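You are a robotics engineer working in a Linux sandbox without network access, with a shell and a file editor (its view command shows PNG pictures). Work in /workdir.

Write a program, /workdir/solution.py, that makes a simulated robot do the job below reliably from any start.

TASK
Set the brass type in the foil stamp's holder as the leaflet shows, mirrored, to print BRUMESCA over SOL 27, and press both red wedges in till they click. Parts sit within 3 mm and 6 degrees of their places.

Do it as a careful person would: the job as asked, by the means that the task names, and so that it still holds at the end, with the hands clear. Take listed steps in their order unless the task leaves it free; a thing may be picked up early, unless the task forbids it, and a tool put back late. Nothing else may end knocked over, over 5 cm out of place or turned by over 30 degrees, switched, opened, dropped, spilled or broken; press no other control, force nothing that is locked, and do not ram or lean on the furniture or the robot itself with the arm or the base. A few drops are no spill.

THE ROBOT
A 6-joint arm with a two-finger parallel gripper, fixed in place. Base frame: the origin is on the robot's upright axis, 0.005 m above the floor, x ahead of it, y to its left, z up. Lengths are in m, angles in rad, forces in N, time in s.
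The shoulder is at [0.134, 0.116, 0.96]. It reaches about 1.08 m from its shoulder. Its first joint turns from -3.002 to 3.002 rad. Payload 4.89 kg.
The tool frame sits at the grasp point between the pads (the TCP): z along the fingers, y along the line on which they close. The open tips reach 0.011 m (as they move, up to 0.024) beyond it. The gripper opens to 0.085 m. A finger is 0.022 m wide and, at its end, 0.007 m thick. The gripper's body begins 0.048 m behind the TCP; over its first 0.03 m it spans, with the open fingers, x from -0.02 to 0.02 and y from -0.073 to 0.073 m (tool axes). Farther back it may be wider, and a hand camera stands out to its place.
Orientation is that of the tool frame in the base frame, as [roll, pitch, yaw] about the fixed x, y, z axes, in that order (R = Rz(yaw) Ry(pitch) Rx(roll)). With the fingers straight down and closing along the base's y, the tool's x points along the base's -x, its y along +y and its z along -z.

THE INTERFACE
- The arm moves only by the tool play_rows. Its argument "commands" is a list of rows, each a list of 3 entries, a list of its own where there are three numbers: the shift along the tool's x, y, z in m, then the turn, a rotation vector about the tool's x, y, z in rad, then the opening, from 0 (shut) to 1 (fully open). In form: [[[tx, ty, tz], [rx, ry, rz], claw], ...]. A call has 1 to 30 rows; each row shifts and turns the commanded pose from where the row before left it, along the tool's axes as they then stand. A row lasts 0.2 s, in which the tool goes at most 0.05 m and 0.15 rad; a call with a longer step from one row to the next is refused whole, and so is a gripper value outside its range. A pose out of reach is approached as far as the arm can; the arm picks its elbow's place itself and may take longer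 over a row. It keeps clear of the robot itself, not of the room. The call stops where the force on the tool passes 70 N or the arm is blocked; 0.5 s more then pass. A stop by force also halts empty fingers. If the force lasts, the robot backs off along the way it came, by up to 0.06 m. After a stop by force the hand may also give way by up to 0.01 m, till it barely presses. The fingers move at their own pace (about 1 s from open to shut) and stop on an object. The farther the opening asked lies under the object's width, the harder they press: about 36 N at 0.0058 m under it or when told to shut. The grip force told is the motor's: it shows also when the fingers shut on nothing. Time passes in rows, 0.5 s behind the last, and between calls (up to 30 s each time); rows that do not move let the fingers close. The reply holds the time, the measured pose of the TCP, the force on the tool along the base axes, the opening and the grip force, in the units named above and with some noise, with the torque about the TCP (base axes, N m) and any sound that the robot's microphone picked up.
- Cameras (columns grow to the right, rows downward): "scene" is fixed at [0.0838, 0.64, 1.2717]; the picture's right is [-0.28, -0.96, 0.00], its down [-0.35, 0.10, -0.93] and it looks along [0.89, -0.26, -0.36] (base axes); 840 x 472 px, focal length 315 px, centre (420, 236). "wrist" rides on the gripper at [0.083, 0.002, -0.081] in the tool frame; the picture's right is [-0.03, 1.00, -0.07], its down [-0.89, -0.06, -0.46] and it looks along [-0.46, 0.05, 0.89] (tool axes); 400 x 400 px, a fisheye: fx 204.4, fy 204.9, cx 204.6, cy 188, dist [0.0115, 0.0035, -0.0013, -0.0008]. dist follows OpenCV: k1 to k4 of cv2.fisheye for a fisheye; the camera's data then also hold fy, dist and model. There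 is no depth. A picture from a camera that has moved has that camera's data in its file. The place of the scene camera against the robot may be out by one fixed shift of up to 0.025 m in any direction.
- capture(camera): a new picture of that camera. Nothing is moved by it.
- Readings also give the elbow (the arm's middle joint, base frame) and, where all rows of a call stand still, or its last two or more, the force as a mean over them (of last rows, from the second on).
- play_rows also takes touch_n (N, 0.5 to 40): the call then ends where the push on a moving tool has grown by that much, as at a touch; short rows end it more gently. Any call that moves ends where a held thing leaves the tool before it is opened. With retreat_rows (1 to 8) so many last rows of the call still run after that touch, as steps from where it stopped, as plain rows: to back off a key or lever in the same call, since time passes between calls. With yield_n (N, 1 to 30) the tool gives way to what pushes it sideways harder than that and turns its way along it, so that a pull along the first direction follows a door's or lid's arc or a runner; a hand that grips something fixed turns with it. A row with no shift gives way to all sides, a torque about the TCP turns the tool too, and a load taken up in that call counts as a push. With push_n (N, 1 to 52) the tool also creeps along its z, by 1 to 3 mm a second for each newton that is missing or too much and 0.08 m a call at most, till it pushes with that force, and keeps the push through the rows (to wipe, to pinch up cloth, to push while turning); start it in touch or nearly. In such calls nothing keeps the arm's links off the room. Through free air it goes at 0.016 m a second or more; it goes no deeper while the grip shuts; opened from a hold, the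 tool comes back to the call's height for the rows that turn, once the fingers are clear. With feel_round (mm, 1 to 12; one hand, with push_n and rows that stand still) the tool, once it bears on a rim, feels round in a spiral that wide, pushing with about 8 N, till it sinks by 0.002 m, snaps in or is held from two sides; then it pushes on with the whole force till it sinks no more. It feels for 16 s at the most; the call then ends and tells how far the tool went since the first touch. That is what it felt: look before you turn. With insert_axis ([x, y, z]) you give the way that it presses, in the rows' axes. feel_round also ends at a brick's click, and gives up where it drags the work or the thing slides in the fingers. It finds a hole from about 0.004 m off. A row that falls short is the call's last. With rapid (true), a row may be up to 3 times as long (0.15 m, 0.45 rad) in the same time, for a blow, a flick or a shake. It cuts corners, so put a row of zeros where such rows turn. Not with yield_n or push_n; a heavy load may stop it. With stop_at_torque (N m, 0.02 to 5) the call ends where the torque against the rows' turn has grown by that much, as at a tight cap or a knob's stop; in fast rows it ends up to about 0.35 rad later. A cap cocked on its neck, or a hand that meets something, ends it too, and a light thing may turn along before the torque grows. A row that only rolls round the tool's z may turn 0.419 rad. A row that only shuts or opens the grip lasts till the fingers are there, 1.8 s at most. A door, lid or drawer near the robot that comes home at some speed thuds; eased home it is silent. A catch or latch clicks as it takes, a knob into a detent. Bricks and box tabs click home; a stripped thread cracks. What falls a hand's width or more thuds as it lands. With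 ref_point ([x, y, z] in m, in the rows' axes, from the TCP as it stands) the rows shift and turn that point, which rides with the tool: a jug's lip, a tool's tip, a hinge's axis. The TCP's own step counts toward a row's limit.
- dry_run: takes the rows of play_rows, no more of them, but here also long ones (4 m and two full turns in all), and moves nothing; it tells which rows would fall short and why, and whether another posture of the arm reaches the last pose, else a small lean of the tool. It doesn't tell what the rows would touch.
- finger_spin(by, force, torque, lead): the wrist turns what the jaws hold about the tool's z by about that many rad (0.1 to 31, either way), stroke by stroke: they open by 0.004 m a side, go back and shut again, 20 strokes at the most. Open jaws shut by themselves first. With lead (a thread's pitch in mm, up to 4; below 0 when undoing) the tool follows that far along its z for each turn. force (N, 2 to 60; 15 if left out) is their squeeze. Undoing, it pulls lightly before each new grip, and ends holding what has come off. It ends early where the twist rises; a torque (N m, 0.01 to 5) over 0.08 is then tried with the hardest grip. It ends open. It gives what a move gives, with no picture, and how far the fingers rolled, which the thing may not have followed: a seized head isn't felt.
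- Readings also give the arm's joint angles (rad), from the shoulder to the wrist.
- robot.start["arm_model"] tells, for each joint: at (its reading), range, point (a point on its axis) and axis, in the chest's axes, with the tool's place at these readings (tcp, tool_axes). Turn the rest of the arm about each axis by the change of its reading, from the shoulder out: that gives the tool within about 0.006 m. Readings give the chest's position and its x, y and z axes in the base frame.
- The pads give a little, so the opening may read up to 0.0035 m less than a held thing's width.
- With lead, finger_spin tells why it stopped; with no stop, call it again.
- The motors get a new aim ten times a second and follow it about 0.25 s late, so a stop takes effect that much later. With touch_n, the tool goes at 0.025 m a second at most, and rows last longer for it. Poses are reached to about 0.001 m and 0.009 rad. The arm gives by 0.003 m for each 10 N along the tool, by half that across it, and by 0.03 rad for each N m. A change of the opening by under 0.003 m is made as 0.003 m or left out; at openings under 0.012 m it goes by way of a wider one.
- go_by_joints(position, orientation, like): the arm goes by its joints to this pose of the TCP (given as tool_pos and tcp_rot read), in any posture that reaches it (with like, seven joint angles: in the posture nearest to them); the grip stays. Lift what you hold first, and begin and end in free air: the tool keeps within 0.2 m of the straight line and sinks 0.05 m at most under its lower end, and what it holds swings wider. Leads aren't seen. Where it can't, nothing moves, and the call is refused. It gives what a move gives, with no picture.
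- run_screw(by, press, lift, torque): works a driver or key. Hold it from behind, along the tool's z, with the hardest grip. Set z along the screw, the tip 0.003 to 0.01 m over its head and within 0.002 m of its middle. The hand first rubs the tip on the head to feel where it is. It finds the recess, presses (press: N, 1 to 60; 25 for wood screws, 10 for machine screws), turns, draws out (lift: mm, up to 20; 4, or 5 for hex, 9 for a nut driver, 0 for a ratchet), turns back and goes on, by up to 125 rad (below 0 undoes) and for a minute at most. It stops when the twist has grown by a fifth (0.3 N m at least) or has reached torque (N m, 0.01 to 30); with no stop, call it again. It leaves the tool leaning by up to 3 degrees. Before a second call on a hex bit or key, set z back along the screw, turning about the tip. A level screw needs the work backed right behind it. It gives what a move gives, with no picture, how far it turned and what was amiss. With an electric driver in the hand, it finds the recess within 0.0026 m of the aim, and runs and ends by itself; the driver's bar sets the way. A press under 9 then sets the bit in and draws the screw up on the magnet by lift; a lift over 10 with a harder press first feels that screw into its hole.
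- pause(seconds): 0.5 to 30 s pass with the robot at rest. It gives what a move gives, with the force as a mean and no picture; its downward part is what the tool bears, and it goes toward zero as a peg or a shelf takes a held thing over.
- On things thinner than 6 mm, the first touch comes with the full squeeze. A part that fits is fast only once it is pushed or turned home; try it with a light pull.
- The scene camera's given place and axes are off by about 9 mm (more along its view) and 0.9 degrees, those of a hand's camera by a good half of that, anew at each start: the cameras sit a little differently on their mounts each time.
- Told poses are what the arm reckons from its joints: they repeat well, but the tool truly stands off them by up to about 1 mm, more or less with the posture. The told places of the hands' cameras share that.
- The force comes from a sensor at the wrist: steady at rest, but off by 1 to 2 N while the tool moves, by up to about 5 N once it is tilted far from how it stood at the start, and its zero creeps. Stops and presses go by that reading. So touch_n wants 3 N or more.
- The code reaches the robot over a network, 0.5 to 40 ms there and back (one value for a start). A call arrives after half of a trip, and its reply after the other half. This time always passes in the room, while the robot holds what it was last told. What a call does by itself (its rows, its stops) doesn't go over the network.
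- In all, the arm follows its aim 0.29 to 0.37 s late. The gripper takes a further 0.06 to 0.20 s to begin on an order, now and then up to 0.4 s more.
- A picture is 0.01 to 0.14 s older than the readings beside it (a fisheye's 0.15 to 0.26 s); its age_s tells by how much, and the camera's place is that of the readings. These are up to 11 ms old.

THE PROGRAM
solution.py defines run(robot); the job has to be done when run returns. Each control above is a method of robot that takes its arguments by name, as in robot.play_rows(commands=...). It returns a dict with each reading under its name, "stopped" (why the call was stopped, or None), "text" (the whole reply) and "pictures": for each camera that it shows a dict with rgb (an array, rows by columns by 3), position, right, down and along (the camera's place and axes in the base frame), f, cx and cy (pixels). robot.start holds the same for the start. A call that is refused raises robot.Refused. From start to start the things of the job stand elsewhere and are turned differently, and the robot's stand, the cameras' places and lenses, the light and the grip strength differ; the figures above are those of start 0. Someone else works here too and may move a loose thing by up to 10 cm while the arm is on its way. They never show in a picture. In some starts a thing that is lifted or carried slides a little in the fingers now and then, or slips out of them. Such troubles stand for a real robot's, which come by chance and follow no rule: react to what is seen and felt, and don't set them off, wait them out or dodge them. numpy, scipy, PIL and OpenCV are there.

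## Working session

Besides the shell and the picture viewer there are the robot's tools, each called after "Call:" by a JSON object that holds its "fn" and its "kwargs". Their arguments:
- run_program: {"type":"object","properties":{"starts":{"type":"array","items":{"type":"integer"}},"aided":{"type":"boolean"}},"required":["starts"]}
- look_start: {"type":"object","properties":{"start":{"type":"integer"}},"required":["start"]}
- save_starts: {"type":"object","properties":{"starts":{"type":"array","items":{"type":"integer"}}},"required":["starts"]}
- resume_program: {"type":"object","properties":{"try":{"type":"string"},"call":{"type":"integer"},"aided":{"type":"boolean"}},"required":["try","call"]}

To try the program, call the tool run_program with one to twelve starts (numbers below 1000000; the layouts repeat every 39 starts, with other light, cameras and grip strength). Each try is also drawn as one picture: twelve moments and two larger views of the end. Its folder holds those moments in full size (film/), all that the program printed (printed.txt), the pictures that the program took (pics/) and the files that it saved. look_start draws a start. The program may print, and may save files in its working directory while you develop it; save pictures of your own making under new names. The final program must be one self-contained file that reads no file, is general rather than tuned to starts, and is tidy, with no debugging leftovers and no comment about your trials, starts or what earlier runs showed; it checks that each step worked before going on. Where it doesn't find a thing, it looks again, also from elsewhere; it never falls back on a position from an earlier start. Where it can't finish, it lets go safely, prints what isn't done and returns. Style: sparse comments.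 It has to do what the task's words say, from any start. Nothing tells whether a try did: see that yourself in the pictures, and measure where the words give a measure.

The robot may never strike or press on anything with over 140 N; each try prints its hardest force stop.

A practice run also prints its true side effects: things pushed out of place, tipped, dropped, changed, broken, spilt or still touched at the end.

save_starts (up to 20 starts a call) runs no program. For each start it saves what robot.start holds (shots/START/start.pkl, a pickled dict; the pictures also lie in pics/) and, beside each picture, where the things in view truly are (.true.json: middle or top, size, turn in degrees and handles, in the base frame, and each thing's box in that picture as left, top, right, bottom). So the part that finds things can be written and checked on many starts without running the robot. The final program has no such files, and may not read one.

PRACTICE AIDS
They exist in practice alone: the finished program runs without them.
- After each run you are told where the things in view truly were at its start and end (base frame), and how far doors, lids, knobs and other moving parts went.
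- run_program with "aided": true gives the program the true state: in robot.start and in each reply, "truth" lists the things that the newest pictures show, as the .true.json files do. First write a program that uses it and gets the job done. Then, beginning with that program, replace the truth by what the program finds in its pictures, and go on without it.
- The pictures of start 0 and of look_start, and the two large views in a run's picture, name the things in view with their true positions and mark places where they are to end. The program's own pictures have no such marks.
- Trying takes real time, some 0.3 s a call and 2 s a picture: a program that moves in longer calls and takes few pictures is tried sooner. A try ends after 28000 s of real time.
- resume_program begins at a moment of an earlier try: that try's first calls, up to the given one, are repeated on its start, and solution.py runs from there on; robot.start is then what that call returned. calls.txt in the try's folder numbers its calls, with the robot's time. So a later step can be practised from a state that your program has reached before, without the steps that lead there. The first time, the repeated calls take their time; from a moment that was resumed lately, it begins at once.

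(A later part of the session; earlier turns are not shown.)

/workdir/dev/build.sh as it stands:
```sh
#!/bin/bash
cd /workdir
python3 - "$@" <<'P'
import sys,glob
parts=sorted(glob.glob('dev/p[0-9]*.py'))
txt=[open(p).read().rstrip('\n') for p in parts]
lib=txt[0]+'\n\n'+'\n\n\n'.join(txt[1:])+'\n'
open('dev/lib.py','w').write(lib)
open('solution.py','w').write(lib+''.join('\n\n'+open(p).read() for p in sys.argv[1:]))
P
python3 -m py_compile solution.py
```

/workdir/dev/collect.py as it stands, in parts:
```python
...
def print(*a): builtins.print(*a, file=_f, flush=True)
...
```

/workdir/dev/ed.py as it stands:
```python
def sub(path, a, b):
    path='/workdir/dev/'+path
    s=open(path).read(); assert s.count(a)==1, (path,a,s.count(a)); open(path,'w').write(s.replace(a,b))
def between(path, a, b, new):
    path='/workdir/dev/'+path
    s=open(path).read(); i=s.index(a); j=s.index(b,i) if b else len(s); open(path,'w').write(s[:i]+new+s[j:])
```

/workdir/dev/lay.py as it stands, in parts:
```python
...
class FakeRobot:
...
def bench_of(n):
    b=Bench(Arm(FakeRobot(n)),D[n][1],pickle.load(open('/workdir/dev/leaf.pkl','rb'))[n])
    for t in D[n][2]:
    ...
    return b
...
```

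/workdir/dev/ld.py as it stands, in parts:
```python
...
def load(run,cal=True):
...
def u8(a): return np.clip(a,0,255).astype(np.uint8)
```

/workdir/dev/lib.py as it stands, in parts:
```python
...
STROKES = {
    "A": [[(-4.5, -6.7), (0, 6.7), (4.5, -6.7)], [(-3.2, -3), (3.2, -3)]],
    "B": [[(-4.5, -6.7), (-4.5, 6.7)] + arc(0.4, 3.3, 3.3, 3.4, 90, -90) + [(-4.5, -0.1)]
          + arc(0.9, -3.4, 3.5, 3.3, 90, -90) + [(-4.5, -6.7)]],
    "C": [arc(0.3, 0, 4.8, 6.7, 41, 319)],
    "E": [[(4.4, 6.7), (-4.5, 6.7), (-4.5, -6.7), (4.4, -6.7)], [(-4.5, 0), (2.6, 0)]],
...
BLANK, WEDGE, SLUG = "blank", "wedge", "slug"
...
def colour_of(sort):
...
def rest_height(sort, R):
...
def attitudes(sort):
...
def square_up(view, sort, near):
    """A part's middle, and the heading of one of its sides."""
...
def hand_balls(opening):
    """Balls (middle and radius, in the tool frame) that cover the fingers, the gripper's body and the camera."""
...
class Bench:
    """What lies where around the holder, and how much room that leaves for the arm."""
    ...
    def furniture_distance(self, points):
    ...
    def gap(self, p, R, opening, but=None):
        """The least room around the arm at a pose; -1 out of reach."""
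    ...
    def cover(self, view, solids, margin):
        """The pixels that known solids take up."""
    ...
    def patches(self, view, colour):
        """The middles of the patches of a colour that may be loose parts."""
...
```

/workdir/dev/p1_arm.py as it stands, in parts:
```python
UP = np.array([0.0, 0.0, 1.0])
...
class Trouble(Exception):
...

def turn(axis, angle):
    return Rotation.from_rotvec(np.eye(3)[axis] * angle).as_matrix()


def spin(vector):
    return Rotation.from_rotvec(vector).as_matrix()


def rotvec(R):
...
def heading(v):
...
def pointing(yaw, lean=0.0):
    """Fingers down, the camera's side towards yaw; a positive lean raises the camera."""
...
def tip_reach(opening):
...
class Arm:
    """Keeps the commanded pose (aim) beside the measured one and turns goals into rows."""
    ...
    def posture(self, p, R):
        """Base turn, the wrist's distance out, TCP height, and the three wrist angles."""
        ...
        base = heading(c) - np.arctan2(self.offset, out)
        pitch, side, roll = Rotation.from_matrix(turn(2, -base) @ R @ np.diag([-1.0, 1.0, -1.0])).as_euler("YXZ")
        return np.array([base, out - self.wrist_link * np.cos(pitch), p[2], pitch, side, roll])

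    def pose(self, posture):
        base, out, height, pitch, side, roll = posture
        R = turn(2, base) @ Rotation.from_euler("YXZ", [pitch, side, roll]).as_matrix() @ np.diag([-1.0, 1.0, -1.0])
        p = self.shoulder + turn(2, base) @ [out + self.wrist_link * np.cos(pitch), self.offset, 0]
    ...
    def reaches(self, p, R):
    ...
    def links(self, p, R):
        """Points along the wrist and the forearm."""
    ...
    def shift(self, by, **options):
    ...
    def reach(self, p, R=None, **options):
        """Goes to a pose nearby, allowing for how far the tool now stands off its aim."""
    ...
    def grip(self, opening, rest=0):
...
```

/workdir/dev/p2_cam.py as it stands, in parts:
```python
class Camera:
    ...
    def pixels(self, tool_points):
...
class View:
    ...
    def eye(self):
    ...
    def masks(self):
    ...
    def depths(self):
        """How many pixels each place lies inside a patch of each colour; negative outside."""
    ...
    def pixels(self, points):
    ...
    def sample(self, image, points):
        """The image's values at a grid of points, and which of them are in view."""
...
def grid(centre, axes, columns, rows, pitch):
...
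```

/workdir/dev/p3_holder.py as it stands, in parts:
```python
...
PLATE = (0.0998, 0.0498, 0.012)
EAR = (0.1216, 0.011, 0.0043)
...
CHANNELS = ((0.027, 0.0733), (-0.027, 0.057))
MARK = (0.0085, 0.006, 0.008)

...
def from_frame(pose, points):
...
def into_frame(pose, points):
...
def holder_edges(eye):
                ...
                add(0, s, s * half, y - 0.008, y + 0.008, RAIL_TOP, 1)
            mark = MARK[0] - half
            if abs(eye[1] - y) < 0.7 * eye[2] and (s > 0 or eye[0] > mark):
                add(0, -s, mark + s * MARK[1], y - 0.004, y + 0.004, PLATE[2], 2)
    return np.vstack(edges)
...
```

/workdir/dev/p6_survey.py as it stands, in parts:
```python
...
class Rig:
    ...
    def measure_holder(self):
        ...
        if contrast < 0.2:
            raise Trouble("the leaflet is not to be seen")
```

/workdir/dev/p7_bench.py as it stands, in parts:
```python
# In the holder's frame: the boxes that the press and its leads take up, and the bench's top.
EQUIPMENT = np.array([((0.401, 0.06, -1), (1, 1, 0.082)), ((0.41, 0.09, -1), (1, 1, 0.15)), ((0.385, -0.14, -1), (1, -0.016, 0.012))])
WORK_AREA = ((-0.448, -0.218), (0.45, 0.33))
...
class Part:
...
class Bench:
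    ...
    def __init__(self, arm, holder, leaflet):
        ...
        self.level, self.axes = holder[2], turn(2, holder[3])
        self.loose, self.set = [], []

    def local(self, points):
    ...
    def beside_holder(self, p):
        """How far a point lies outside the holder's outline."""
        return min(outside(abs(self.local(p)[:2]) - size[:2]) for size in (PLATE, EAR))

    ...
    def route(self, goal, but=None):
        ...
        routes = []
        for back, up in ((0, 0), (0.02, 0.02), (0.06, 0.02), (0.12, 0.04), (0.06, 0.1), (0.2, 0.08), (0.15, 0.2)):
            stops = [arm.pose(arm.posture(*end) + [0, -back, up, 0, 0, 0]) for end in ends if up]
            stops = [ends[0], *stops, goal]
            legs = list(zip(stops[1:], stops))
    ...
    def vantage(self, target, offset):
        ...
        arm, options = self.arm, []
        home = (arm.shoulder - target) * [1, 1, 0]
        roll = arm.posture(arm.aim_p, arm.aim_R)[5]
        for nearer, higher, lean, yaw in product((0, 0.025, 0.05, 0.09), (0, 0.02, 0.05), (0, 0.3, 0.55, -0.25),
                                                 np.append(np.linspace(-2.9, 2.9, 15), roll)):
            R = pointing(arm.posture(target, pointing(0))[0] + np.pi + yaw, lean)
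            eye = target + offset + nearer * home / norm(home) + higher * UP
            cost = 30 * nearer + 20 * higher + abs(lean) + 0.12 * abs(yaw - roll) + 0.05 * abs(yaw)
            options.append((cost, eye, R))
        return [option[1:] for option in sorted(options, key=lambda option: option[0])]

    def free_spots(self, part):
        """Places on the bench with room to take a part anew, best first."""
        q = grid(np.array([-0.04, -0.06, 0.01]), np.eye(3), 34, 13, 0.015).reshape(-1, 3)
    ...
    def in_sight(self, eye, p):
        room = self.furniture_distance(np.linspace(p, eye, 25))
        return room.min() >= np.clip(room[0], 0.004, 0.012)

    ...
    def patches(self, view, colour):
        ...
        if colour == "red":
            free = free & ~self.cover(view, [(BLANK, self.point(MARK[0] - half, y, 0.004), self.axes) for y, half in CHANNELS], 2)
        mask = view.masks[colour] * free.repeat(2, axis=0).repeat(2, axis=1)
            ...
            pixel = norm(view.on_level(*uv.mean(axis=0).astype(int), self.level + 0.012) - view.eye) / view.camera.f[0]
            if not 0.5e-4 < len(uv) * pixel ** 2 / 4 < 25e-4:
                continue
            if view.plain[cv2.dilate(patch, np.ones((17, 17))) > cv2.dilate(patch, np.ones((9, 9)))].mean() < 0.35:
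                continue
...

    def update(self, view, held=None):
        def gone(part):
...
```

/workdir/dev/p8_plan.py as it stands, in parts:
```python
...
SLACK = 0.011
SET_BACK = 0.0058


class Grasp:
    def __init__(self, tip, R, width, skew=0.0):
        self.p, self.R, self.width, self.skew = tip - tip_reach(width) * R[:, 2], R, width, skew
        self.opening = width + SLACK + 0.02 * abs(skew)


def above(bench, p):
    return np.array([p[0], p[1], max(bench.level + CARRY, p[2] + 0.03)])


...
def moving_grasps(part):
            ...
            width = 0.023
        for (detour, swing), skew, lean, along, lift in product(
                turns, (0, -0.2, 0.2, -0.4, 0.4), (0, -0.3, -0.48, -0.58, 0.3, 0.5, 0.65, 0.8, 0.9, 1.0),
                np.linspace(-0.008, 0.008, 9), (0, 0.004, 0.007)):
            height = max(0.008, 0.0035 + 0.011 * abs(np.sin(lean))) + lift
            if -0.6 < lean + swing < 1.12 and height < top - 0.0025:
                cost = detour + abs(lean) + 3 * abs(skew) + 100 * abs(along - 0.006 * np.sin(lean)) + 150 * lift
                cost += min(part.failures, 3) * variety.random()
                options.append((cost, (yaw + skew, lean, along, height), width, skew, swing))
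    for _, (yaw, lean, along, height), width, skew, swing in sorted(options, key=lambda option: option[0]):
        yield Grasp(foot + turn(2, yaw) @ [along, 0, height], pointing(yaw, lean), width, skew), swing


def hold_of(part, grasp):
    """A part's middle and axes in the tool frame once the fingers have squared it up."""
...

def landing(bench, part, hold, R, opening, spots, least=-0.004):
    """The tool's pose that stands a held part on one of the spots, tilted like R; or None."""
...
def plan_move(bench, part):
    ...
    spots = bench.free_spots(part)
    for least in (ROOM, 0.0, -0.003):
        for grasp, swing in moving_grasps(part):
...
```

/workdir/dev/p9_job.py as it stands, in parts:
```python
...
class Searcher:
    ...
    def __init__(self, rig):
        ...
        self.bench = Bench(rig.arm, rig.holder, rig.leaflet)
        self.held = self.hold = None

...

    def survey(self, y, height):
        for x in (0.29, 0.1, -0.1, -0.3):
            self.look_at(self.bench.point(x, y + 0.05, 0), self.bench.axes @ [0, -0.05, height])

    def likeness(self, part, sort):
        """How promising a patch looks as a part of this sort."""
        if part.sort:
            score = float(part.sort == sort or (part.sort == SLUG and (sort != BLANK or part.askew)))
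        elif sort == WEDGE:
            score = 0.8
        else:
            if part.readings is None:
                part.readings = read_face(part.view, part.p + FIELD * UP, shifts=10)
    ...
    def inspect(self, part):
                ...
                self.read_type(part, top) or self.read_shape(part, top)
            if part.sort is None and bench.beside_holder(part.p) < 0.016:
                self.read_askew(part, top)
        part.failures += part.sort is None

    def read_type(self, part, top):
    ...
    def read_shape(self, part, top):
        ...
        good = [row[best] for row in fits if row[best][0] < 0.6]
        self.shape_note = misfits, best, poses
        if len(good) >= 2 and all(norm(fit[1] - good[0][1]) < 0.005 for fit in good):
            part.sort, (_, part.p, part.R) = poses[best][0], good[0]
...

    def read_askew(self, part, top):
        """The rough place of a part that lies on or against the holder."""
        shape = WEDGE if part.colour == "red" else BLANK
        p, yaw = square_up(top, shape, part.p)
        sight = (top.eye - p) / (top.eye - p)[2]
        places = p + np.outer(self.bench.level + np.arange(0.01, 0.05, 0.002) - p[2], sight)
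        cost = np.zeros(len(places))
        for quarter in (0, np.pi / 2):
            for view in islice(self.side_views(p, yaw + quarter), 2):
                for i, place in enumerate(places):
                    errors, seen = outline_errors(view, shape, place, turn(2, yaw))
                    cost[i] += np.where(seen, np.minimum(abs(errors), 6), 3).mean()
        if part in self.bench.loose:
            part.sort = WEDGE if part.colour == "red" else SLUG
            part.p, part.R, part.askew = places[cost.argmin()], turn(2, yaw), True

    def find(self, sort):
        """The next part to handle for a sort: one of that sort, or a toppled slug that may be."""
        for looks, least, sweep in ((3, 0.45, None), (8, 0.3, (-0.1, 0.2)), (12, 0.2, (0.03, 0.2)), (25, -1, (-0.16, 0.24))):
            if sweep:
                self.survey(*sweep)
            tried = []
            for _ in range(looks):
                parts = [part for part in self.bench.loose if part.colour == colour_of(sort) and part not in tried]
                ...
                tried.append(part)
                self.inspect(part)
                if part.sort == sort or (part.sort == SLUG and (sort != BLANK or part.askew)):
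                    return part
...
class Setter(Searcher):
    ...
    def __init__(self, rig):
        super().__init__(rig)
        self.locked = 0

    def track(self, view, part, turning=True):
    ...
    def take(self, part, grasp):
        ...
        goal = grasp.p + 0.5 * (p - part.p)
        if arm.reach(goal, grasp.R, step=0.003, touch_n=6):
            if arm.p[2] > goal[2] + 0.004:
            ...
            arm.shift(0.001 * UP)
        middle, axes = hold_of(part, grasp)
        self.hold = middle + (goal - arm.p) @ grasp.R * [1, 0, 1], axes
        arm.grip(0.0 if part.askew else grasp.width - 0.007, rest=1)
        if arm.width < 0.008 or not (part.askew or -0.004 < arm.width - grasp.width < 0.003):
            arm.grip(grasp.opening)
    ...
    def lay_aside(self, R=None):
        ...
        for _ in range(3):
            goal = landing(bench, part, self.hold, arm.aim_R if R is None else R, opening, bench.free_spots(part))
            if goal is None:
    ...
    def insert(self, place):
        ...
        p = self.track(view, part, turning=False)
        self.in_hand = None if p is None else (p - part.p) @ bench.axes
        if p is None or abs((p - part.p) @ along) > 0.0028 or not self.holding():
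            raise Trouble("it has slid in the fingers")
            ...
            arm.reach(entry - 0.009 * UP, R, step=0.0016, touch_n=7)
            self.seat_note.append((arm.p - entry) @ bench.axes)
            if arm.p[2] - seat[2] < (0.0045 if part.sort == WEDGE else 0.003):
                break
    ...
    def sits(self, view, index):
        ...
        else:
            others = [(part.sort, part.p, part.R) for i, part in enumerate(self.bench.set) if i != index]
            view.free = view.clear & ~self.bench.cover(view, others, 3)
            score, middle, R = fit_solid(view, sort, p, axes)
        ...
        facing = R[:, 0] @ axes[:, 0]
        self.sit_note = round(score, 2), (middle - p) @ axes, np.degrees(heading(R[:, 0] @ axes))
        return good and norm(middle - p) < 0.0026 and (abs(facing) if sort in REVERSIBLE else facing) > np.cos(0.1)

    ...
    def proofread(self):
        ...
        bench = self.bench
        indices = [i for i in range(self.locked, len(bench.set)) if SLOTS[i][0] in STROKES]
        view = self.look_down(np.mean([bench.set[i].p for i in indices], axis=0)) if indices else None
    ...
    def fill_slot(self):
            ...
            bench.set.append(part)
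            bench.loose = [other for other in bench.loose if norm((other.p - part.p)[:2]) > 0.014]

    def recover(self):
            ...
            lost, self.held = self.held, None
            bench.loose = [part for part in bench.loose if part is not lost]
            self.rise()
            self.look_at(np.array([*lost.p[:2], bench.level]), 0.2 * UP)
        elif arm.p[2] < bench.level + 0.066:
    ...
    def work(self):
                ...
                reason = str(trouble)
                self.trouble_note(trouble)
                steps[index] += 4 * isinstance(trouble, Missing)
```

View /workdir/view/a.png

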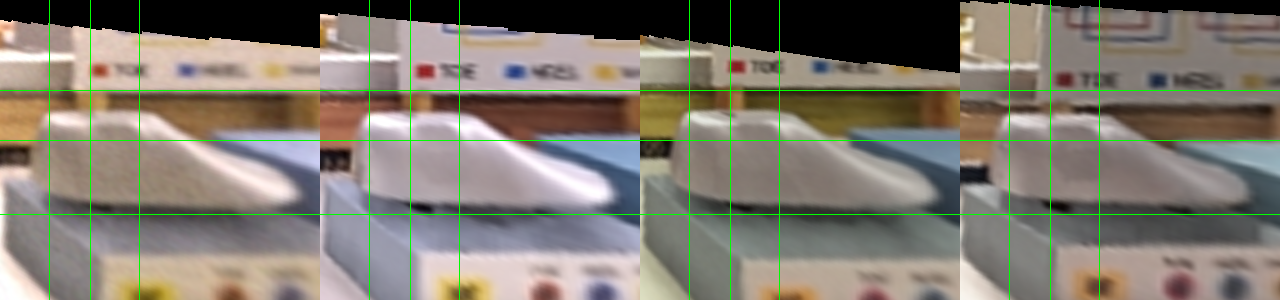

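```bash
cd /workdir && ./py - <<'E'
from ed import *
sub('p7_bench.py','''EQUIPMENT = np.array([((0.401, 0.06, -1), (1, 1, 0.082)), ((0.41, 0.09, -1), (1, 1, 0.15)), ((0.385, -0.14, -1), (1, -0.016, 0.012))])''',
'''EQUIPMENT = np.array([((0.402, 0.061, -1), (1, 1, 0.08)), ((0.408, 0.082, -1), (1, 1, 0.185)),
                      ((0.383, -0.135, -1), (1, -0.016, 0.015))])''')
sub('p7_bench.py','the boxes that the press and its leads take up','the room that the heated last and its leads take up')
between('p8_plan.py','class Grasp:','def above','''class Grasp:
    """A pose for closing the fingers. A rough grasp leaves it open how the part comes to lie between them."""

    def __init__(self, tip, R, width, skew=0.0, rough=False):
        self.p, self.R, self.width, self.skew, self.rough = tip - tip_reach(width) * R[:, 2], R, width, skew, rough
        self.opening = width * np.cos(skew) + 0.021 * abs(np.sin(skew)) + SLACK


''')
between('p8_plan.py','        for (detour, swing), skew','def hold_of','''        for (detour, swing), skew, lean, along, lift in product(
                turns, np.linspace(-0.78, 0.78, 9), LEANS, np.linspace(-0.01, 0.01, 11), (0, 0.004, 0.007)):
            height = max(0.008, 0.0035 + 0.011 * abs(np.sin(lean))) + lift
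            if -0.6 < lean + swing < 1.12 and height < top - 0.0025 and min(abs(skew), abs(swing)) < 0.5:
                cost = detour + abs(lean) + 3 * abs(skew) + 150 * abs(along - 0.006 * np.sin(lean)) + 150 * lift
                cost += min(part.failures, 3) * variety.random()
                options.append((cost, (yaw + skew, lean, along, height), width, skew, swing))
    for _, (yaw, lean, along, height), width, skew, swing in sorted(options, key=lambda option: option[0]):
        tip = foot + turn(2, yaw) @ [along, 0, height]
        yield Grasp(tip, pointing(yaw, lean), width, skew, part.askew or abs(skew) > 0.5), swing


''')
sub('p8_plan.py','SET_BACK = 0.0058\n','SET_BACK = 0.0058\nLEANS = (0, -0.3, -0.48, -0.58, 0.3, 0.5, 0.65, 0.8, 0.9, 1.0, 1.1)\n')
between('p8_plan.py','    for least in (ROOM, 0.0, -0.003):',None,'''    rooms = {}
    for least in (ROOM, 0.0, -0.003):
        for i, (grasp, swing) in enumerate(moving_grasps(part)):
            if i not in rooms:
                rooms[i] = room_for(bench, grasp.p, grasp.R, grasp.opening, part)
            R = grasp.R @ turn(1, swing)
            if rooms[i] >= least and landing(bench, part, hold_of(part, grasp), R, grasp.opening, spots, ROOM):
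                return grasp, R
    raise Trouble("the hand cannot get at it")
''')
between('p1_arm.py','def turn(axis','def spin','''def turn(axis, angle):
    R, i, j = np.eye(3), (axis + 1) % 3, (axis + 2) % 3
    R[i, i] = R[j, j] = np.cos(angle)
    R[i, j], R[j, i] = -np.sin(angle), np.sin(angle)
    return R


''')
sub('p1_arm.py','''        pitch, side, roll = Rotation.from_matrix(turn(2, -base) @ R @ np.diag([-1.0, 1.0, -1.0])).as_euler("YXZ")
''','''        M = turn(2, -base) @ R * [-1, 1, -1]
        pitch, side, roll = np.arctan2(M[0, 2], M[2, 2]), -np.arcsin(np.clip(M[1, 2], -1, 1)), np.arctan2(M[1, 0], M[1, 1])
''')
sub('p1_arm.py','''R = turn(2, base) @ Rotation.from_euler("YXZ", [pitch, side, roll]).as_matrix() @ np.diag([-1.0, 1.0, -1.0])''',
'''R = turn(2, base) @ turn(1, pitch) @ turn(0, side) @ turn(2, roll) * [-1, 1, -1]''')
E
dev/build.sh dev/devlog.py dev/exp2.py; cat > dev/feas.py <<'E'
from lay import *
import time
def trypart(b,p):
    t=time.time()
    try:
        g=setting_grasp(b,p); kind='set'
        if not g: g,R=plan_move(b,p); kind='rough' if g.rough else 'move'
        room=room_for(b,g.p,g.R,g.opening,p)
        b.arm.aim_p,b.arm.aim_R=b.point(0,-0.05,0.1),pointing(b.holder[3]-np.pi/2);b.arm.opening=b.arm.width=g.opening
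        try: b.route((above(b,g.p),g.R))
        except Trouble: kind='noroute'
        return kind,room,time.time()-t,g
    except Trouble: return 'FAIL',0,time.time()-t,None
if __name__=='__main__':
  a=bench_of(0).arm;R=spin([.2,-.3,.4])@pointing(1,.3);p=np.array([.7,.1,.8]);q=a.pose(a.posture(p,R));print(norm(q[0]-p),norm(q[1]-R))
  C=Counter()
  for n in sorted(D):
    b=bench_of(n)
    for p in b.loose:
        p.R=turn(2,np.radians(p.t['yaw']))@attitudes(p.sort)[0];p.p[2]=b.level+rest_height(p.sort,p.R)
        k,room,t,g=trypart(b,p);C[k,p.sort==WEDGE]+=1
        if k not in('set','move') or room<ROOM or t>2: print(n,p.sort,b.local(p.p)[:2].round(3),k,round(room,4),round(t,1))
  print(C)
E
./py dev/feas.py
```

```text
2.7755575615628914e-17 2.7052788744732945e-16
5 A [0.183 0.157] noroute 0.0031 1.4
9 wedge [0.25 0.21] FAIL 0 1.2
Counter({('set', False): 242, ('move', True): 35, ('move', False): 30, ('noroute', False): 1, ('FAIL', True): 1})
```

```bash
cd /workdir && ./py - <<'E'
from feas import *
b=bench_of(9);a=b.arm
p=[p for p in b.loose if p.sort==WEDGE and b.local(p.p)[0]>0.2][0]
print(p.t['yaw']-np.degrees(b.holder[3]), b.local(a.shoulder))
for cant in (0,0.15,-0.15,0.3,-0.3):
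  out=[]
  for yaw in np.arange(0,6.28,0.1):
    for lean in np.arange(-0.6,1.45,0.1):
        R=pointing(b.holder[3]+yaw,lean)@turn(0,cant)
        g=Grasp(p.p*[1,1,0]+(b.level+0.014)*UP,R,0.02)
        if a.reaches(g.p,g.R):
            balls=hand_balls(0.035);L=a.links(g.p,g.R)
            d=b.furniture_distance(np.vstack([g.p+balls[:,:3]@R.T,L]))-np.append(balls[:,3],[.06]*5)
            out.append((round(d.min(),4),round(yaw,1),round(lean,1),d.argmin(),round(b.gap(g.p,g.R,0.035,p),4),a.posture(g.p,g.R)[3:].round(2).tolist()))
  print(cant,len(out),sorted(out)[-3:])
m=a.robot.start['arm_model'];print(m['range'])
E
```

```text
-112.9236424171945 [-0.36652043 -0.61255625  0.22210037]
0 96 [(-0.0136, 1.7, 1.2, 4, -0.024, [-0.83, 1.0, -2.49]), (-0.0097, 1.8, 0.9, 4, -0.0097, [-0.43, 0.82, -2.13]), (-0.009, 1.8, 1.0, 4, -0.009, [-0.5, 0.91, -2.18])]
0.15 100 [(-0.0105, 1.6, 0.9, 4, -0.0105, [-0.45, 0.82, -2.27]), (-0.0104, 1.6, 1.0, 4, -0.0104, [-0.53, 0.9, -2.31]), (-0.0103, 1.6, 1.1, 4, -0.0103, [-0.63, 0.98, -2.37])]
-0.15 103 [(-0.0135, 1.9, 0.9, 4, -0.0135, [-0.53, 0.78, -2.15]), (-0.0126, 1.9, 1.0, 4, -0.0126, [-0.6, 0.87, -2.2]), (-0.0118, 1.9, 1.1, 4, -0.0118, [-0.68, 0.96, -2.28])]
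0.3 124 [(-0.0119, 1.4, 1.1, 4, -0.0119, [-0.7, 0.97, -2.51]), (-0.0114, 1.4, 1.0, 4, -0.0114, [-0.58, 0.91, -2.45]), (-0.0107, 1.4, 0.9, 4, -0.0107, [-0.48, 0.84, -2.41])]
-0.3 129 [(-0.0115, 2.1, 0.9, 4, -0.0115, [-0.53, 0.81, -2.03]), (-0.0103, 2.1, 1.0, 4, -0.0103, [-0.59, 0.9, -2.08]), (-0.0093, 2.1, 1.1, 4, -0.0093, [-0.66, 0.99, -2.16])]
[[-2.96706, 2.96706], [-1.65806, 1.95477], [0.0, 0.0], [0.03491, 2.86234], [-1.15192, 4.76475], [-2.96706, 2.96706], [-3.05433, 3.05433]]
```

```bash
cd /workdir && ./py - <<'E'
from lay import *
V,pose=load('012_start6');ims=[]
for i,x in ((28,0.0135),(28,0.0195)):
    v=V[i];print(v.opening)
    A=v.R@np.array([[0,1,0],[0,0,-1],[1,0,0]]).T
    P=grid(v.p+v.R@[x,0,-0.03],A,720,520,0.00025)
    im=u8(v.sample(v.rgb,P)[0]*1.5).copy()
    px=lambda y,z:(int(360+y*4000),int(260-(z+0.03)*4000))
    for y in np.arange(-.08,.081,.02): cv2.line(im,px(y,1),px(y,-1),(0,160,0))
    for z in np.arange(-.08,.021,.02): cv2.line(im,px(-1,z),px(1,z),(0,160,0) if abs(z)>1e-6 else (255,0,0))
    for b in hand_balls(round(v.opening,3)): cv2.circle(im,px(b[1],b[2]),max(int(b[3]*4000),2),(0,0,255))
    ims.append(im)
mont(ims[:1],1,'a')
E
```

```text
0.0352
0.0352
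```

View /workdir/view/a.png

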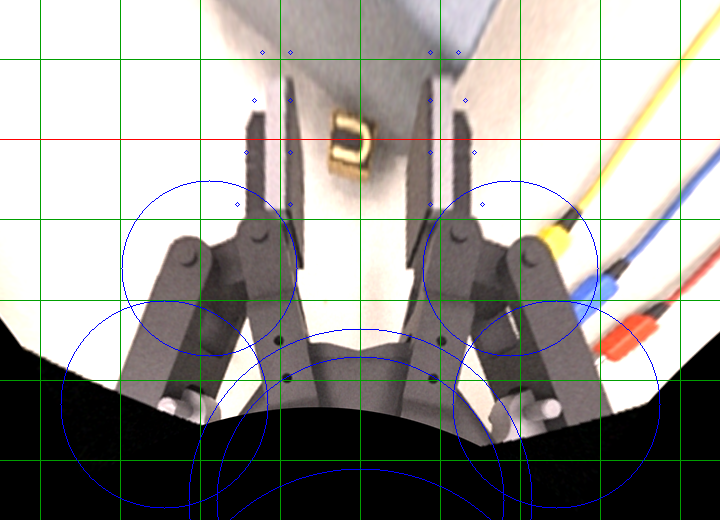

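```bash
cd /workdir && ./py - <<'E'
from ed import *
between('p7_bench.py','    for side in (-1, 1):\n        balls +=','def coarseness','''    for x, y in product((-1, 1), repeat=2):
        outer_link = np.linspace((0.008, half + 0.026, tip - 0.049, 0.007), (0.008, 0.056 + 0.1 * opening, -0.078, 0.01), 5)
        inner_link = np.linspace((0.013, half + 0.008, tip - 0.045, 0.007), (0.013, 0.016, -0.065, 0.007), 3)
        pad = [(across, half + side * (0.007 + 0.14 * back), tip - back, 0)
               for across, back, side in product((0.004, 0.011), (0, 0.012, 0.025, 0.038), (0, 1))]
        balls.append(np.vstack([outer_link, inner_link, pad]) * [x, y, 1, 1])
    return np.vstack(balls)


''')
E
dev/build.sh dev/devlog.py dev/exp2.py; ./py dev/feas.py; cat > dev/mc.py <<'E'
from feas import *
rng=np.random.default_rng(int(sys.argv[1]));res=[]
for n in sorted(D):
    b=bench_of(n);b.loose=[];k=0
    while k<int(sys.argv[2]):
        q=np.array([*rng.uniform(-.4,.4,2),0.01]);w=b.point(*q)
        if norm(q)>.4 or not -0.19<q[1]<0.26 or norm((w-b.arm.shoulder)[:2])>1.06 or b.furniture_distance(w[None])[0]<(0.012 if q[0]>.35 else 0.018) or b.beside_holder(w)<0.013: continue
        if q[1]<0.04 and q[0]<0.3: continue
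        k+=1;s=WEDGE if rng.random()<0.3 else 'B'
        p=Part(colour_of(s),w,None);p.sort=s;p.R=turn(2,rng.uniform(0,7))@attitudes(s)[0];p.p[2]=b.level+rest_height(s,p.R)
        b.loose=[p];r=trypart(b,p);res.append((n,q,s,r[0],r[1],r[2],p.R))
pickle.dump(res,open(f'/tmp/mc{sys.argv[1]}.pkl','wb'))
E
cat > dev/mcplot.py <<'E'
from lay import *
res=sum((pickle.load(open(f'/tmp/mc{i}.pkl','rb')) for i in (0,1)),[])
img=np.full((520,900,3),255,np.uint8)
def px(q): return int(450+q[0]*1000),int(300-q[1]*1000)
cv2.rectangle(img,px((-.1,-.05)),px((.1,.05)),(0,0,0),1);cv2.rectangle(img,px((-.21,.1275)),px((.21,.33)),(0,0,0),1)
for n,q,s,k,room,t,_ in res: cv2.circle(img,px(q),3,{'set':(200,200,200),'move':(0,200,0),'rough':(0,0,255),'noroute':(255,160,0),'FAIL':(255,0,0)}[k],-1)
mont([img],1,'a');print(Counter(r[3] for r in res),max(r[5] for r in res))
E
(./py dev/mc.py 0 20 & ./py dev/mc.py 1 20; wait); ./py dev/mcplot.py
```

```text
2.7755575615628914e-17 2.7052788744732945e-16
5 A [0.183 0.157] noroute 0.0029 1.3
9 wedge [0.25 0.21] FAIL 0 1.2
Counter({('set', False): 242, ('move', True): 35, ('move', False): 30, ('noroute', False): 1, ('FAIL', True): 1})
Counter({'move': 427, 'set': 310, 'rough': 9, 'noroute': 9, 'FAIL': 5}) 1.5515403747558594
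```

View /workdir/view/a.png

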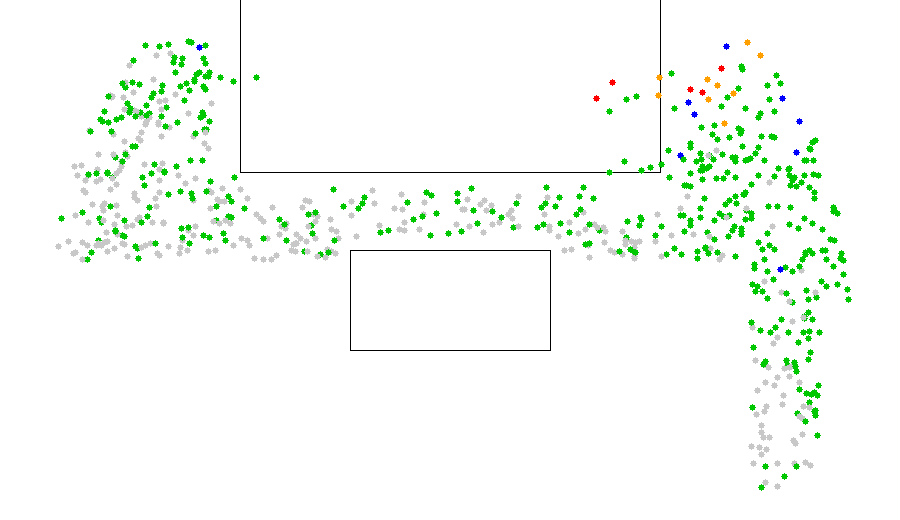

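```bash
cd /workdir && ./py - <<'E'
from feas import *
b=bench_of(9);a=b.arm
p=[p for p in b.loose if p.sort==WEDGE and b.local(p.p)[0]>0.2][0]
p.R=turn(2,np.radians(p.t['yaw']))@attitudes(p.sort)[0];p.p[2]=b.level+rest_height(p.sort,p.R)
cases=[(b,p)]
for n,q,s,k,room,t,R in sum((pickle.load(open(f'/tmp/mc{i}.pkl','rb')) for i in (0,1)),[]):
    if k=='FAIL':
        b=bench_of(n);p=Part(colour_of(s),b.point(*q),None);p.sort=s;p.R=R;p.p[2]=b.level+rest_height(s,R);b.loose=[p];cases.append((b,p))
for b,p in cases:
    a=b.arm;out=[]
    for g,sw in moving_grasps(p):
        if a.reaches(g.p,g.R):
            balls=hand_balls(round(g.opening,3));L=a.links(g.p,g.R)
            d=b.furniture_distance(np.vstack([g.p+balls[:,:3]@g.R.T,L]))-np.append(balls[:,3],[.06]*5)
            out.append((round(b.gap(g.p,g.R,g.opening,p),4),round(room_for(b,g.p,g.R,g.opening,p),4),d.argmin(),round(g.skew,2),round(heading(g.R[:,2]@b.axes),2),a.posture(g.p,g.R)[3:].round(2).tolist()))
    print(into_frame(b.leaflet,p.p).round(3),norm((p.p-a.shoulder)[:2]).round(2),sorted(out)[-1:],len(d))
E
```

```text
[0.25  0.082 0.007] 1.03 [(-0.0033, -0.0033, 52, 0.58, 1.76, [-0.63, 0.97, -2.3])] 105
[0.271 0.104 0.007] 1.06 [(-0.0112, -0.0112, 6, 0.58, 1.43, [-0.73, 0.58, -2.59])] 105
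[0.232 0.08  0.007] 1.03 [(-0.0036, -0.0036, 4, 0.2, 1.92, [-0.69, 0.94, -2.37])] 105
[0.247 0.095 0.007] 1.05 [(-0.0069, -0.0069, 53, -0.39, 1.76, [-0.85, 0.81, -2.57])] 105
[0.241 0.083 0.007] 1.02 [(-0.0051, -0.0051, 52, 0.0, 1.82, [-0.56, 1.01, -2.21])] 105
[0.252 0.08  0.007] 1.05 [(-0.0058, -0.0058, 52, -0.78, 1.69, [-0.88, 0.78, -2.61])] 105
```

```bash
cd /workdir && ./py - <<'E'
from ed import *
sub('p8_plan.py','''    for _, (yaw, lean, along, height), width, skew, swing in sorted(options, key=lambda option: option[0]):
        tip = foot + turn(2, yaw) @ [along, 0, height]
        yield Grasp(tip, pointing(yaw, lean), width, skew, part.askew or abs(skew) > 0.5), swing
''','''    for cant, (_, yaw, lean, along, height, width, skew, swing) in product((0, 0.17, -0.17), sorted(options)):
        if not cant or abs(swing) < 0.5:
            tip, R = foot + turn(2, yaw) @ [along, 0, height], turn(2, yaw) @ turn(0, cant) @ pointing(0, lean)
            yield Grasp(tip, R, width, skew, part.askew or cant or abs(skew) > 0.5), swing
''')
sub('p8_plan.py','options.append((cost, (yaw + skew, lean, along, height), width, skew, swing))','options.append((cost, yaw + skew, lean, along, height, width, skew, swing))')
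between('p8_plan.py','def hold_of','def landing','''def levelled(R):
    """The nearest axes with which the fingers close along a level line."""
    return spin(np.arcsin(R[2, 1]) * turn(2, heading(R[:, 1]))[:, 1]) @ R


def hold_of(part, grasp):
    """A part's middle and axes in the tool frame once the fingers have squared it up."""
    return (part.p - grasp.p) @ grasp.R * [1, 0, 1], levelled(grasp.R).T @ turn(2, grasp.skew) @ part.R


''')
between('p8_plan.py','    rooms = {}',None,'''    best, least = None, -0.004
    for grasp, swing in moving_grasps(part):
        room = room_for(bench, grasp.p, grasp.R, grasp.opening, part)
        if room >= least:
            R = levelled(grasp.R) @ turn(1, swing)
            if landing(bench, part, hold_of(part, grasp), R, grasp.opening, spots, ROOM):
                best, least = (grasp, R), min(room + 0.0015, ROOM)
                if room >= ROOM:
                    break
    if best is None:
        raise Trouble("the hand cannot get at it")
    return best
''')
sub('p7_bench.py','''        for back, up in ((0, 0), (0.02, 0.02), (0.06, 0.02), (0.12, 0.04), (0.06, 0.1), (0.2, 0.08), (0.15, 0.2)):
            stops = [arm.pose(arm.posture(*end) + [0, -back, up, 0, 0, 0]) for end in ends if up]
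''','''        for back, up in ((0, 0), (0.02, 0.01), (0.06, 0.01), (0.12, 0.02), (0.06, 0.1), (0.2, 0.04), (0.3, 0.08)):
            stops = [(p + self.axes @ [0, -np.clip(self.local(p)[1] + 0.15, 0, back), up], R) for p, R in ends if up]
''')
E
dev/build.sh dev/devlog.py dev/exp2.py; ./py - <<'E'
from lay import *
R=turn(2,1)@turn(0,.17)@pointing(0,.8);print(norm(levelled(R)-pointing(1,.8)))
E
./py dev/feas.py;(./py dev/mc.py 0 20 & ./py dev/mc.py 1 20; wait); ./py dev/mcplot.py
```

```text
2.567610743385826e-16
2.7755575615628914e-17 2.7052788744732945e-16
5 A [0.183 0.157] rough 0.0029 1.4
9 wedge [0.25 0.21] rough -0.0009 2.2
Counter({('set', False): 242, ('move', True): 35, ('move', False): 30, ('rough', False): 1, ('rough', True): 1})
Counter({'move': 432, 'set': 310, 'rough': 15, 'noroute': 2, 'FAIL': 1}) 2.2539825439453125
```

```bash
cd /workdir && grep -n -B8 -A1 "inspect #85" runs/012_start2/notes.txt | cut -c1-150; ./py - <<'E'
from lay import *
V,pose=load('012_start2');lf=pickle.load(open('/workdir/dev/leaf.pkl','rb'))[2]
b=Bench(Arm(FakeRobot(2)),pose,lf);ims=[]
for i,v in enumerate(V[:93]):
    if i<5: continue
    for p in b.patches(v,'red'):
        q=b.local(p)
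        if b.beside_holder(p)<0 and (q[1]<0 or i<70):
            print(i,q.round(3),b.local(v.eye).round(2))
            c=np.int32(v.pixels(p)*2);im=cv2.resize(u8(v.rgb),None,fx=2,fy=2,interpolation=cv2.INTER_CUBIC)
            cv2.drawContours(im,cv2.findContours(v.masks['red'],0,1)[0],-1,(0,255,0))
            m=b.cover(v,[(BLANK,b.point(MARK[0]-h,y,0.004),b.axes) for y,h in CHANNELS],2).astype(np.uint8).repeat(2,0).repeat(2,1)
            cv2.drawContours(im,cv2.findContours(m,0,1)[0],-1,(0,0,255))
            ims.append(cv2.resize(cv2.getRectSubPix(im,(160,160),tuple(map(float,c))),(320,320)))
mont(ims[:8],4,'a')
E
```

```text
68-  STOP time_s: 439.3; force: [0.0, 0.3, -0.4]; grip_width: 0.0; grip_force: 26.3 [-0.2  0.1 13. ]
69-  PRESS 1 9
70-== 9 S 440.4
71-    shape blank [0.15 0.29 0.27] alt blank [0.72 0.6  0.31]
72-  inspect #72 blank  [ 144.9 -127.2    9. ] [0. 0. 1.] [('blank slug', [-0.2, -0.0, 0.8], 0)] 9
73-    shape slug [0.35 0.38 0.35] alt blank [0.68 0.29 0.94]
74-  inspect #78 slug  [ -63.6 -119.    10. ] [ 0. -1.  0.] [('letter s slug', [0.8, -0.9, 0.8], 90)] 10
75-  take [0.49 0.5  0.76 0.34 0.34 2.39] skew 0 w 16.0 16.0 room 4.1 grip 32.6
76:  inspect #85 wedge ASKEW [-52.9 -23.5  32. ] [0. 0. 1.] [] 10
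77-  take [0.75 0.53 0.79 0.   0.   0.73] skew 0 w 23.0 33.9 room 9.4 grip 0.0
69 [-0.078  0.028  0.012] [0.01 0.03 0.15]
78 [-0.054 -0.021  0.012] [ 0.05 -0.14  0.15]
```

View /workdir/view/a.png

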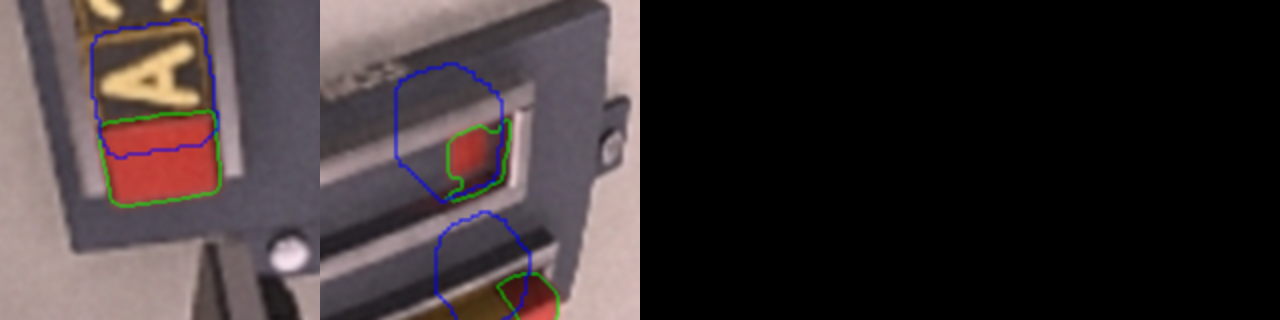

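```bash
cd /workdir && ./py - <<'E'
from ed import *
# bench
sub('p7_bench.py','''            free = free & ~self.cover(view, [(BLANK, self.point(MARK[0] - half, y, 0.004), self.axes) for y, half in CHANNELS], 2)''',
'''            free = free & ~self.cover(view, [(BLANK, mark, self.axes) for mark in self.marks], 2)''')
sub('p7_bench.py','''        self.loose, self.set = [], []
''','''        self.marks = [self.point(MARK - half, y, 0.01) for y, half in CHANNELS]
        self.loose, self.set = [], []
''')
sub('p3_holder.py','MARK = (0.0085, 0.006, 0.008)','MARK, MARK_HALF = 0.0085, 0.006')
sub('p3_holder.py','mark = MARK[0] - half','mark = MARK - half')
sub('p3_holder.py','mark + s * MARK[1]','mark + s * MARK_HALF')
sub('p7_bench.py','''            if not 0.5e-4 < len(uv) * pixel ** 2 / 4 < 25e-4:
                continue
''','''            thickness = cv2.distanceTransform(patch, cv2.DIST_L2, 3).max() * pixel
            if not 0.5e-4 < len(uv) * pixel ** 2 / 4 < 25e-4 or (colour == "red" and thickness < 0.007):
                continue
''')
between('p7_bench.py','        home = (arm.shoulder - target)','    def free_spots','''        home = (arm.shoulder - target) * [1, 1, 0]
        facing = arm.posture(target, pointing(0))[0] + np.pi
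        roll = arm.posture(arm.aim_p, arm.aim_R)[5]
        for nearer, aside, higher in product((0, 0.025, 0.05, 0.09, 0.14), (0, 0.04, -0.04, 0.09, -0.09), (0, 0.02, 0.05)):
            eye = target + offset + nearer * home / norm(home) + self.axes @ [aside, 0, higher]
            if self.in_sight(eye, target):
                for lean, yaw in product((0, 0.3, 0.55, -0.25), np.append(np.linspace(-2.9, 2.9, 15), roll)):
                    cost = 30 * (nearer + abs(aside)) + 20 * higher + abs(lean) + 0.12 * abs(yaw - roll) + 0.05 * abs(yaw)
                    options.append((cost, eye, facing + yaw, lean))
        return ((eye, pointing(yaw, lean)) for _, eye, yaw, lean in sorted(options, key=lambda option: option[0]))

''')
sub('p7_bench.py','return room.min() >= np.clip(room[0], 0.004, 0.012)','return room.min() >= np.clip(0.8 * room[0], 0.004, 0.014)')
sub('p8_plan.py','(0, 0.004, 0.007)):','(0, 0.003, 0.006, 0.009)):')
# rig
sub('p6_survey.py','''            raise Trouble("the leaflet is not to be seen")''','''            raise Trouble("the leaflet is not to be seen")
        return views''')
# job
between('p9_job.py','    def survey(self, y, height):','    def likeness','''    def survey(self, y, height):
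        """Looks along the bench's front, and into the corners on both sides of the leaflet."""
        bench = self.bench
        middle = bench.local(bench.leaflet[:3])[0] / 2
        for place in ((middle + 0.31, y + 0.2), (0.29, y), (0.1, y), (-0.1, y), (-0.3, y), (middle - 0.32, y + 0.2)):
            self.look_at(bench.point(*place, 0.012), bench.axes @ [0, -0.05, height])

''')
between('p9_job.py','    def read_askew(self, part, top):','    def find(self','''    def read_askew(self, part, top):
        """The rough place of a part that lies on or against the holder: where all views show room for it."""
        bench = self.bench
        shape = WEDGE if part.colour == "red" else BLANK
        p, yaw = square_up(top, shape, part.p)
        views = [top] + [view for quarter in (0, np.pi / 2) for view in islice(self.side_views(p, yaw + quarter), 2)]
        places = np.array([grid(np.array([*p[:2], bench.level + z]), np.eye(3), 17, 17, 0.0015).reshape(-1, 3)
                           for z in np.arange(0.008, 0.052, 0.0015)])
        radii = []
        for view in views:
            depth, seen = view.sample(view.depths[part.colour], places)
            radii.append(np.where(seen, depth * norm(places - view.eye, axis=2) / view.camera.f[0], 0.006))
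        radius = np.sort(radii, axis=0)[:3].mean(axis=0).ravel()
        places = places.reshape(-1, 3)
        radius[bench.holder_distance(bench.local(places)) < 0.006] = 0
        if radius.max() < 0.0045:
            bench.forget(part)
        else:
            part.sort = WEDGE if part.colour == "red" else SLUG
            part.p, part.askew = places[radius.argmax()], True
            part.R = turn(2, square_up(top, shape, part.p)[1])

''')
sub('p9_job.py','''        part.failures += part.sort is None
''','''        if part.sort:
            bench.forget(part, 0.014)
            bench.loose.append(part)
        else:
            part.failures += 1
''')
sub('p7_bench.py','''    def update(self, view, held=None):''','''    def forget(self, part, around=0.0):
        self.loose = [other for other in self.loose if other is not part
                      and (other.colour != part.colour or norm((other.p - part.p)[:2]) >= around)]

    def update(self, view, held=None):''')
sub('p9_job.py','        self.shape_note = misfits, best, poses\n','')
sub('p9_job.py','((3, 0.45, None), (8, 0.3, (-0.1, 0.2)), (12, 0.2, (0.03, 0.2)), (25, -1, (-0.16, 0.24)))','((3, 0.45, None), (8, 0.3, (0.04, 0.19)), (12, 0.2, (-0.06, 0.18)), (25, -1, (-0.12, 0.22)))')
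between('p9_job.py','        if arm.reach(goal, grasp.R, step=0.003, touch_n=6):','        middle, axes = hold_of','''        resting = arm.force
        for _ in range(3):
            met = arm.reach(goal, grasp.R, step=0.003, touch_n=6)
            if not met or norm(arm.force - resting) > 3:
                break
        if met:
            if arm.p[2] > goal[2] + 0.004:
                raise Trouble("the fingers met something on the way down")
            arm.shift(0.001 * UP)
''')
sub('p9_job.py','arm.grip(0.0 if part.askew else grasp.width - 0.007, rest=1)','arm.grip(0.0 if grasp.rough else grasp.width - 0.007, rest=1)')
sub('p9_job.py','not (part.askew or -0.004','not (grasp.rough or -0.004')
sub('p9_job.py','arm.aim_R if R is None else R, opening','levelled(arm.aim_R) if R is None else R, opening')
sub('p9_job.py','        self.in_hand = None if p is None else (p - part.p) @ bench.axes\n','')
sub('p9_job.py','            self.seat_note.append((arm.p - entry) @ bench.axes)\n','')
sub('p9_job.py','        self.sit_note = round(score, 2), (middle - p) @ axes, np.degrees(heading(R[:, 0] @ axes))\n','')
sub('p9_job.py','''        else:
            others = [(part.sort''','''        elif index < len(self.bench.set) - 1:
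            return view.sample(view.depths["brass"], grid(p + 0.009 * UP, axes, 3, 3, 0.003))[0].mean() > 0
        else:
            others = [(part.sort''')
sub('p9_job.py','if SLOTS[i][0] in STROKES]','if SLOTS[i][0] != WEDGE]')
sub('p9_job.py','        self.locked = 0\n','        self.locked = self.clicks_before = 0\n')
sub('p9_job.py','self.held = self.hold = None','self.held = self.hold = self.held_width = None')
sub('p9_job.py','''            bench.loose = [other for other in bench.loose if norm((other.p - part.p)[:2]) > 0.014]
''','''            bench.forget(part, 0.014)
''')
sub('p9_job.py','''            bench.loose = [part for part in bench.loose if part is not lost]
            self.rise()
''','''            bench.forget(lost)
            if lost.colour == "red":
                # A wedge that has fallen onto a red mark would pass for the mark.
                bench.loose += [Part("red", mark, lost.view) for mark in bench.marks[self.locked > 0:]
                                if norm((mark - lost.p)[:2]) < 0.08]
            self.rise()
''')
sub('p9_job.py','''            self.inspect(part)
            if part.askew:''','''            if part in bench.loose:
                self.inspect(part)
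            if part in bench.loose and part.askew:''')
sub('p9_job.py','                self.trouble_note(trouble)\n','')
E
grep -n "def work" -A25 dev/p9_job.py | tail -8
```

```text
406-                elif index > self.locked and SLOTS[index - 1][0] == WEDGE:
407-                    if self.proofread():
408-                        self.press()
409-                elif not self.clear_holder():
410-                    self.fill_slot()
411-            except (Trouble, self.rig.robot.Refused) as trouble:
412-                reason = str(trouble)
413-                steps[index] += 4 * isinstance(trouble, Missing)
```

```bash
cd /workdir && ./py - <<'E'
from ed import *
between('p9_job.py','    def read_askew(self, part, top):','    def find(self','''    def read_askew(self, part, top):
        """The rough place of a part that lies on or against the holder: where all views leave room for one."""
        bench = self.bench
        groups = [[top]] + [list(islice(self.side_views(part.p, bench.holder[3] + yaw), 2)) for yaw in (0, np.pi / 2)]
        radius, p = bench.carve(groups, part)
        if radius < 0.004:
            bench.forget(part)
        else:
            part.sort, shape = (WEDGE, WEDGE) if part.colour == "red" else (SLUG, BLANK)
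            part.p, part.R, part.askew = p, turn(2, square_up(top, shape, p)[1]), True

''')
sub('p7_bench.py','''    def forget(self''','''    def carve(self, groups, part):
        """The largest ball near a part that is clear of the holder and of its colour in all views: radius and middle."""
        layer = grid(np.array([*part.p[:2], self.level]), np.eye(3), 51, 51, 0.0015).reshape(-1, 3)
        layer = layer[(self.beside_holder(layer) < 0.005) | (norm((layer - part.p)[:, :2], axis=1) < 0.01)]
        places = layer + np.arange(0.008, 0.052, 0.0015)[:, None, None] * UP
        radius = np.where([self.holder_distance(self.local(layer)) < 0.0065 for layer in places], 0, np.inf)
        for views in groups:
            least = np.full(radius.shape, np.inf)
            for view in views:
                solid = cv2.distanceTransform(np.uint8(view.depths[part.colour] > -6), cv2.DIST_L2, 5) - 6.5
                depth, seen = view.sample(solid, places)
                least[seen] = np.minimum(least, depth * norm(places - view.eye, axis=2) / view.camera.f[0])[seen]
            radius = np.minimum(radius, np.nan_to_num(least, posinf=0))
        return radius.max(), places.reshape(-1, 3)[radius.argmax()]

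    def forget(self''')
sub('p7_bench.py','''        return min(outside(abs(self.local(p)[:2]) - size[:2]) for size in (PLATE, EAR))''','''        return np.minimum(*(outside(abs(self.local(p)[..., :2]) - size[:2]) for size in (PLATE, EAR)))''')
sub('p9_job.py','bench.beside_holder(part.p) < 0.016:','bench.beside_holder(part.p) < (0.016 if part.failures else 0.008):')
E
dev/build.sh; ./py - <<'E'
from lay import *
LF=pickle.load(open('/workdir/dev/leaf.pkl','rb'))
for n,last,nset in ((2,85,9),(2,91,9),(3,72,3),(9,27,0),(9,71,2)):
    V,pose=load(f'012_start{n}');b=Bench(Arm(FakeRobot(n)),pose,LF[n])
    T=V[last].truth;nset=0
    for s,pl in SLOTS:
        if any(norm(b.local(np.array(t['centre']))-pl)<0.003 for t in T):
            p=Part(colour_of(s),b.point(*pl),None);p.sort,p.R=s,b.axes;b.set.append(p)
    W=V[last-4:last+1];c=W[0].eye*[1,1,0]+(b.level+.012)*UP
    print(n,len(b.set),[(t['name'],b.local(np.array(t['centre'])).round(3)) for t in T if b.beside_holder(np.array(t['centre']))<0.005 and min([norm(t['centre']-p.p) for p in b.set]+[1])>0.003])
    for col in ('brass','red'):
        r,p=b.carve([W[:1],W[1:3],W[3:]],Part(col,c,None));print('   ',col,round(r,4),b.local(p).round(3))
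E
```

```text
2 9 []
    brass 0.0 [-0.021  0.021  0.014]
    red 0.0 [-0.045 -0.028  0.009]
2 9 []
    brass 0.0 [-0.044  0.026  0.044]
    red 0.0009 [-0.062  0.024  0.041]
3 8 [('locking wedge', array([ 0.068, -0.003,  0.024]))]
    brass 0.0016 [0.059 0.031 0.044]
    red 0.0098 [ 0.069 -0.004  0.024]
9 1 [('letter r slug', array([-0.01 ,  0.026,  0.029]))]
    brass 0.0029 [-0.022  0.028  0.029]
    red -0.0043 [-0.054  0.014  0.051]
9 2 [('letter u slug', array([ 0.052, -0.013,  0.033]))]
    brass 0.0078 [ 0.053 -0.014  0.032]
    red -0.0046 [ 0.013 -0.012  0.051]
```

```bash
cd /workdir && cat >> dev/lay.py <<'E'
def crop(v,p,col='brass',size=120,out=300):
    c=v.pixels(p)*2+.5;im=cv2.resize(u8(v.rgb),None,fx=2,fy=2,interpolation=cv2.INTER_CUBIC)
    im=u8(im*(0.6+0.4*v.clear.repeat(2,0).repeat(2,1))[...,None]).copy()
    if col: cv2.drawContours(im,cv2.findContours(v.masks[col],0,1)[0],-1,(0,255,0))
    cv2.circle(im,tuple(np.int32(c)),1,(0,0,255),-1)
    return cv2.resize(cv2.getRectSubPix(im,(size,size),tuple(map(float,c))),(out,out))
E
./py - <<'E'
from lay import *
V,pose=load('012_start9')
mont([crop(v,from_frame(pose,[-.01,.026,.029])) for v in V[23:28]],5,'a')
E
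```

```text
(no output)
```

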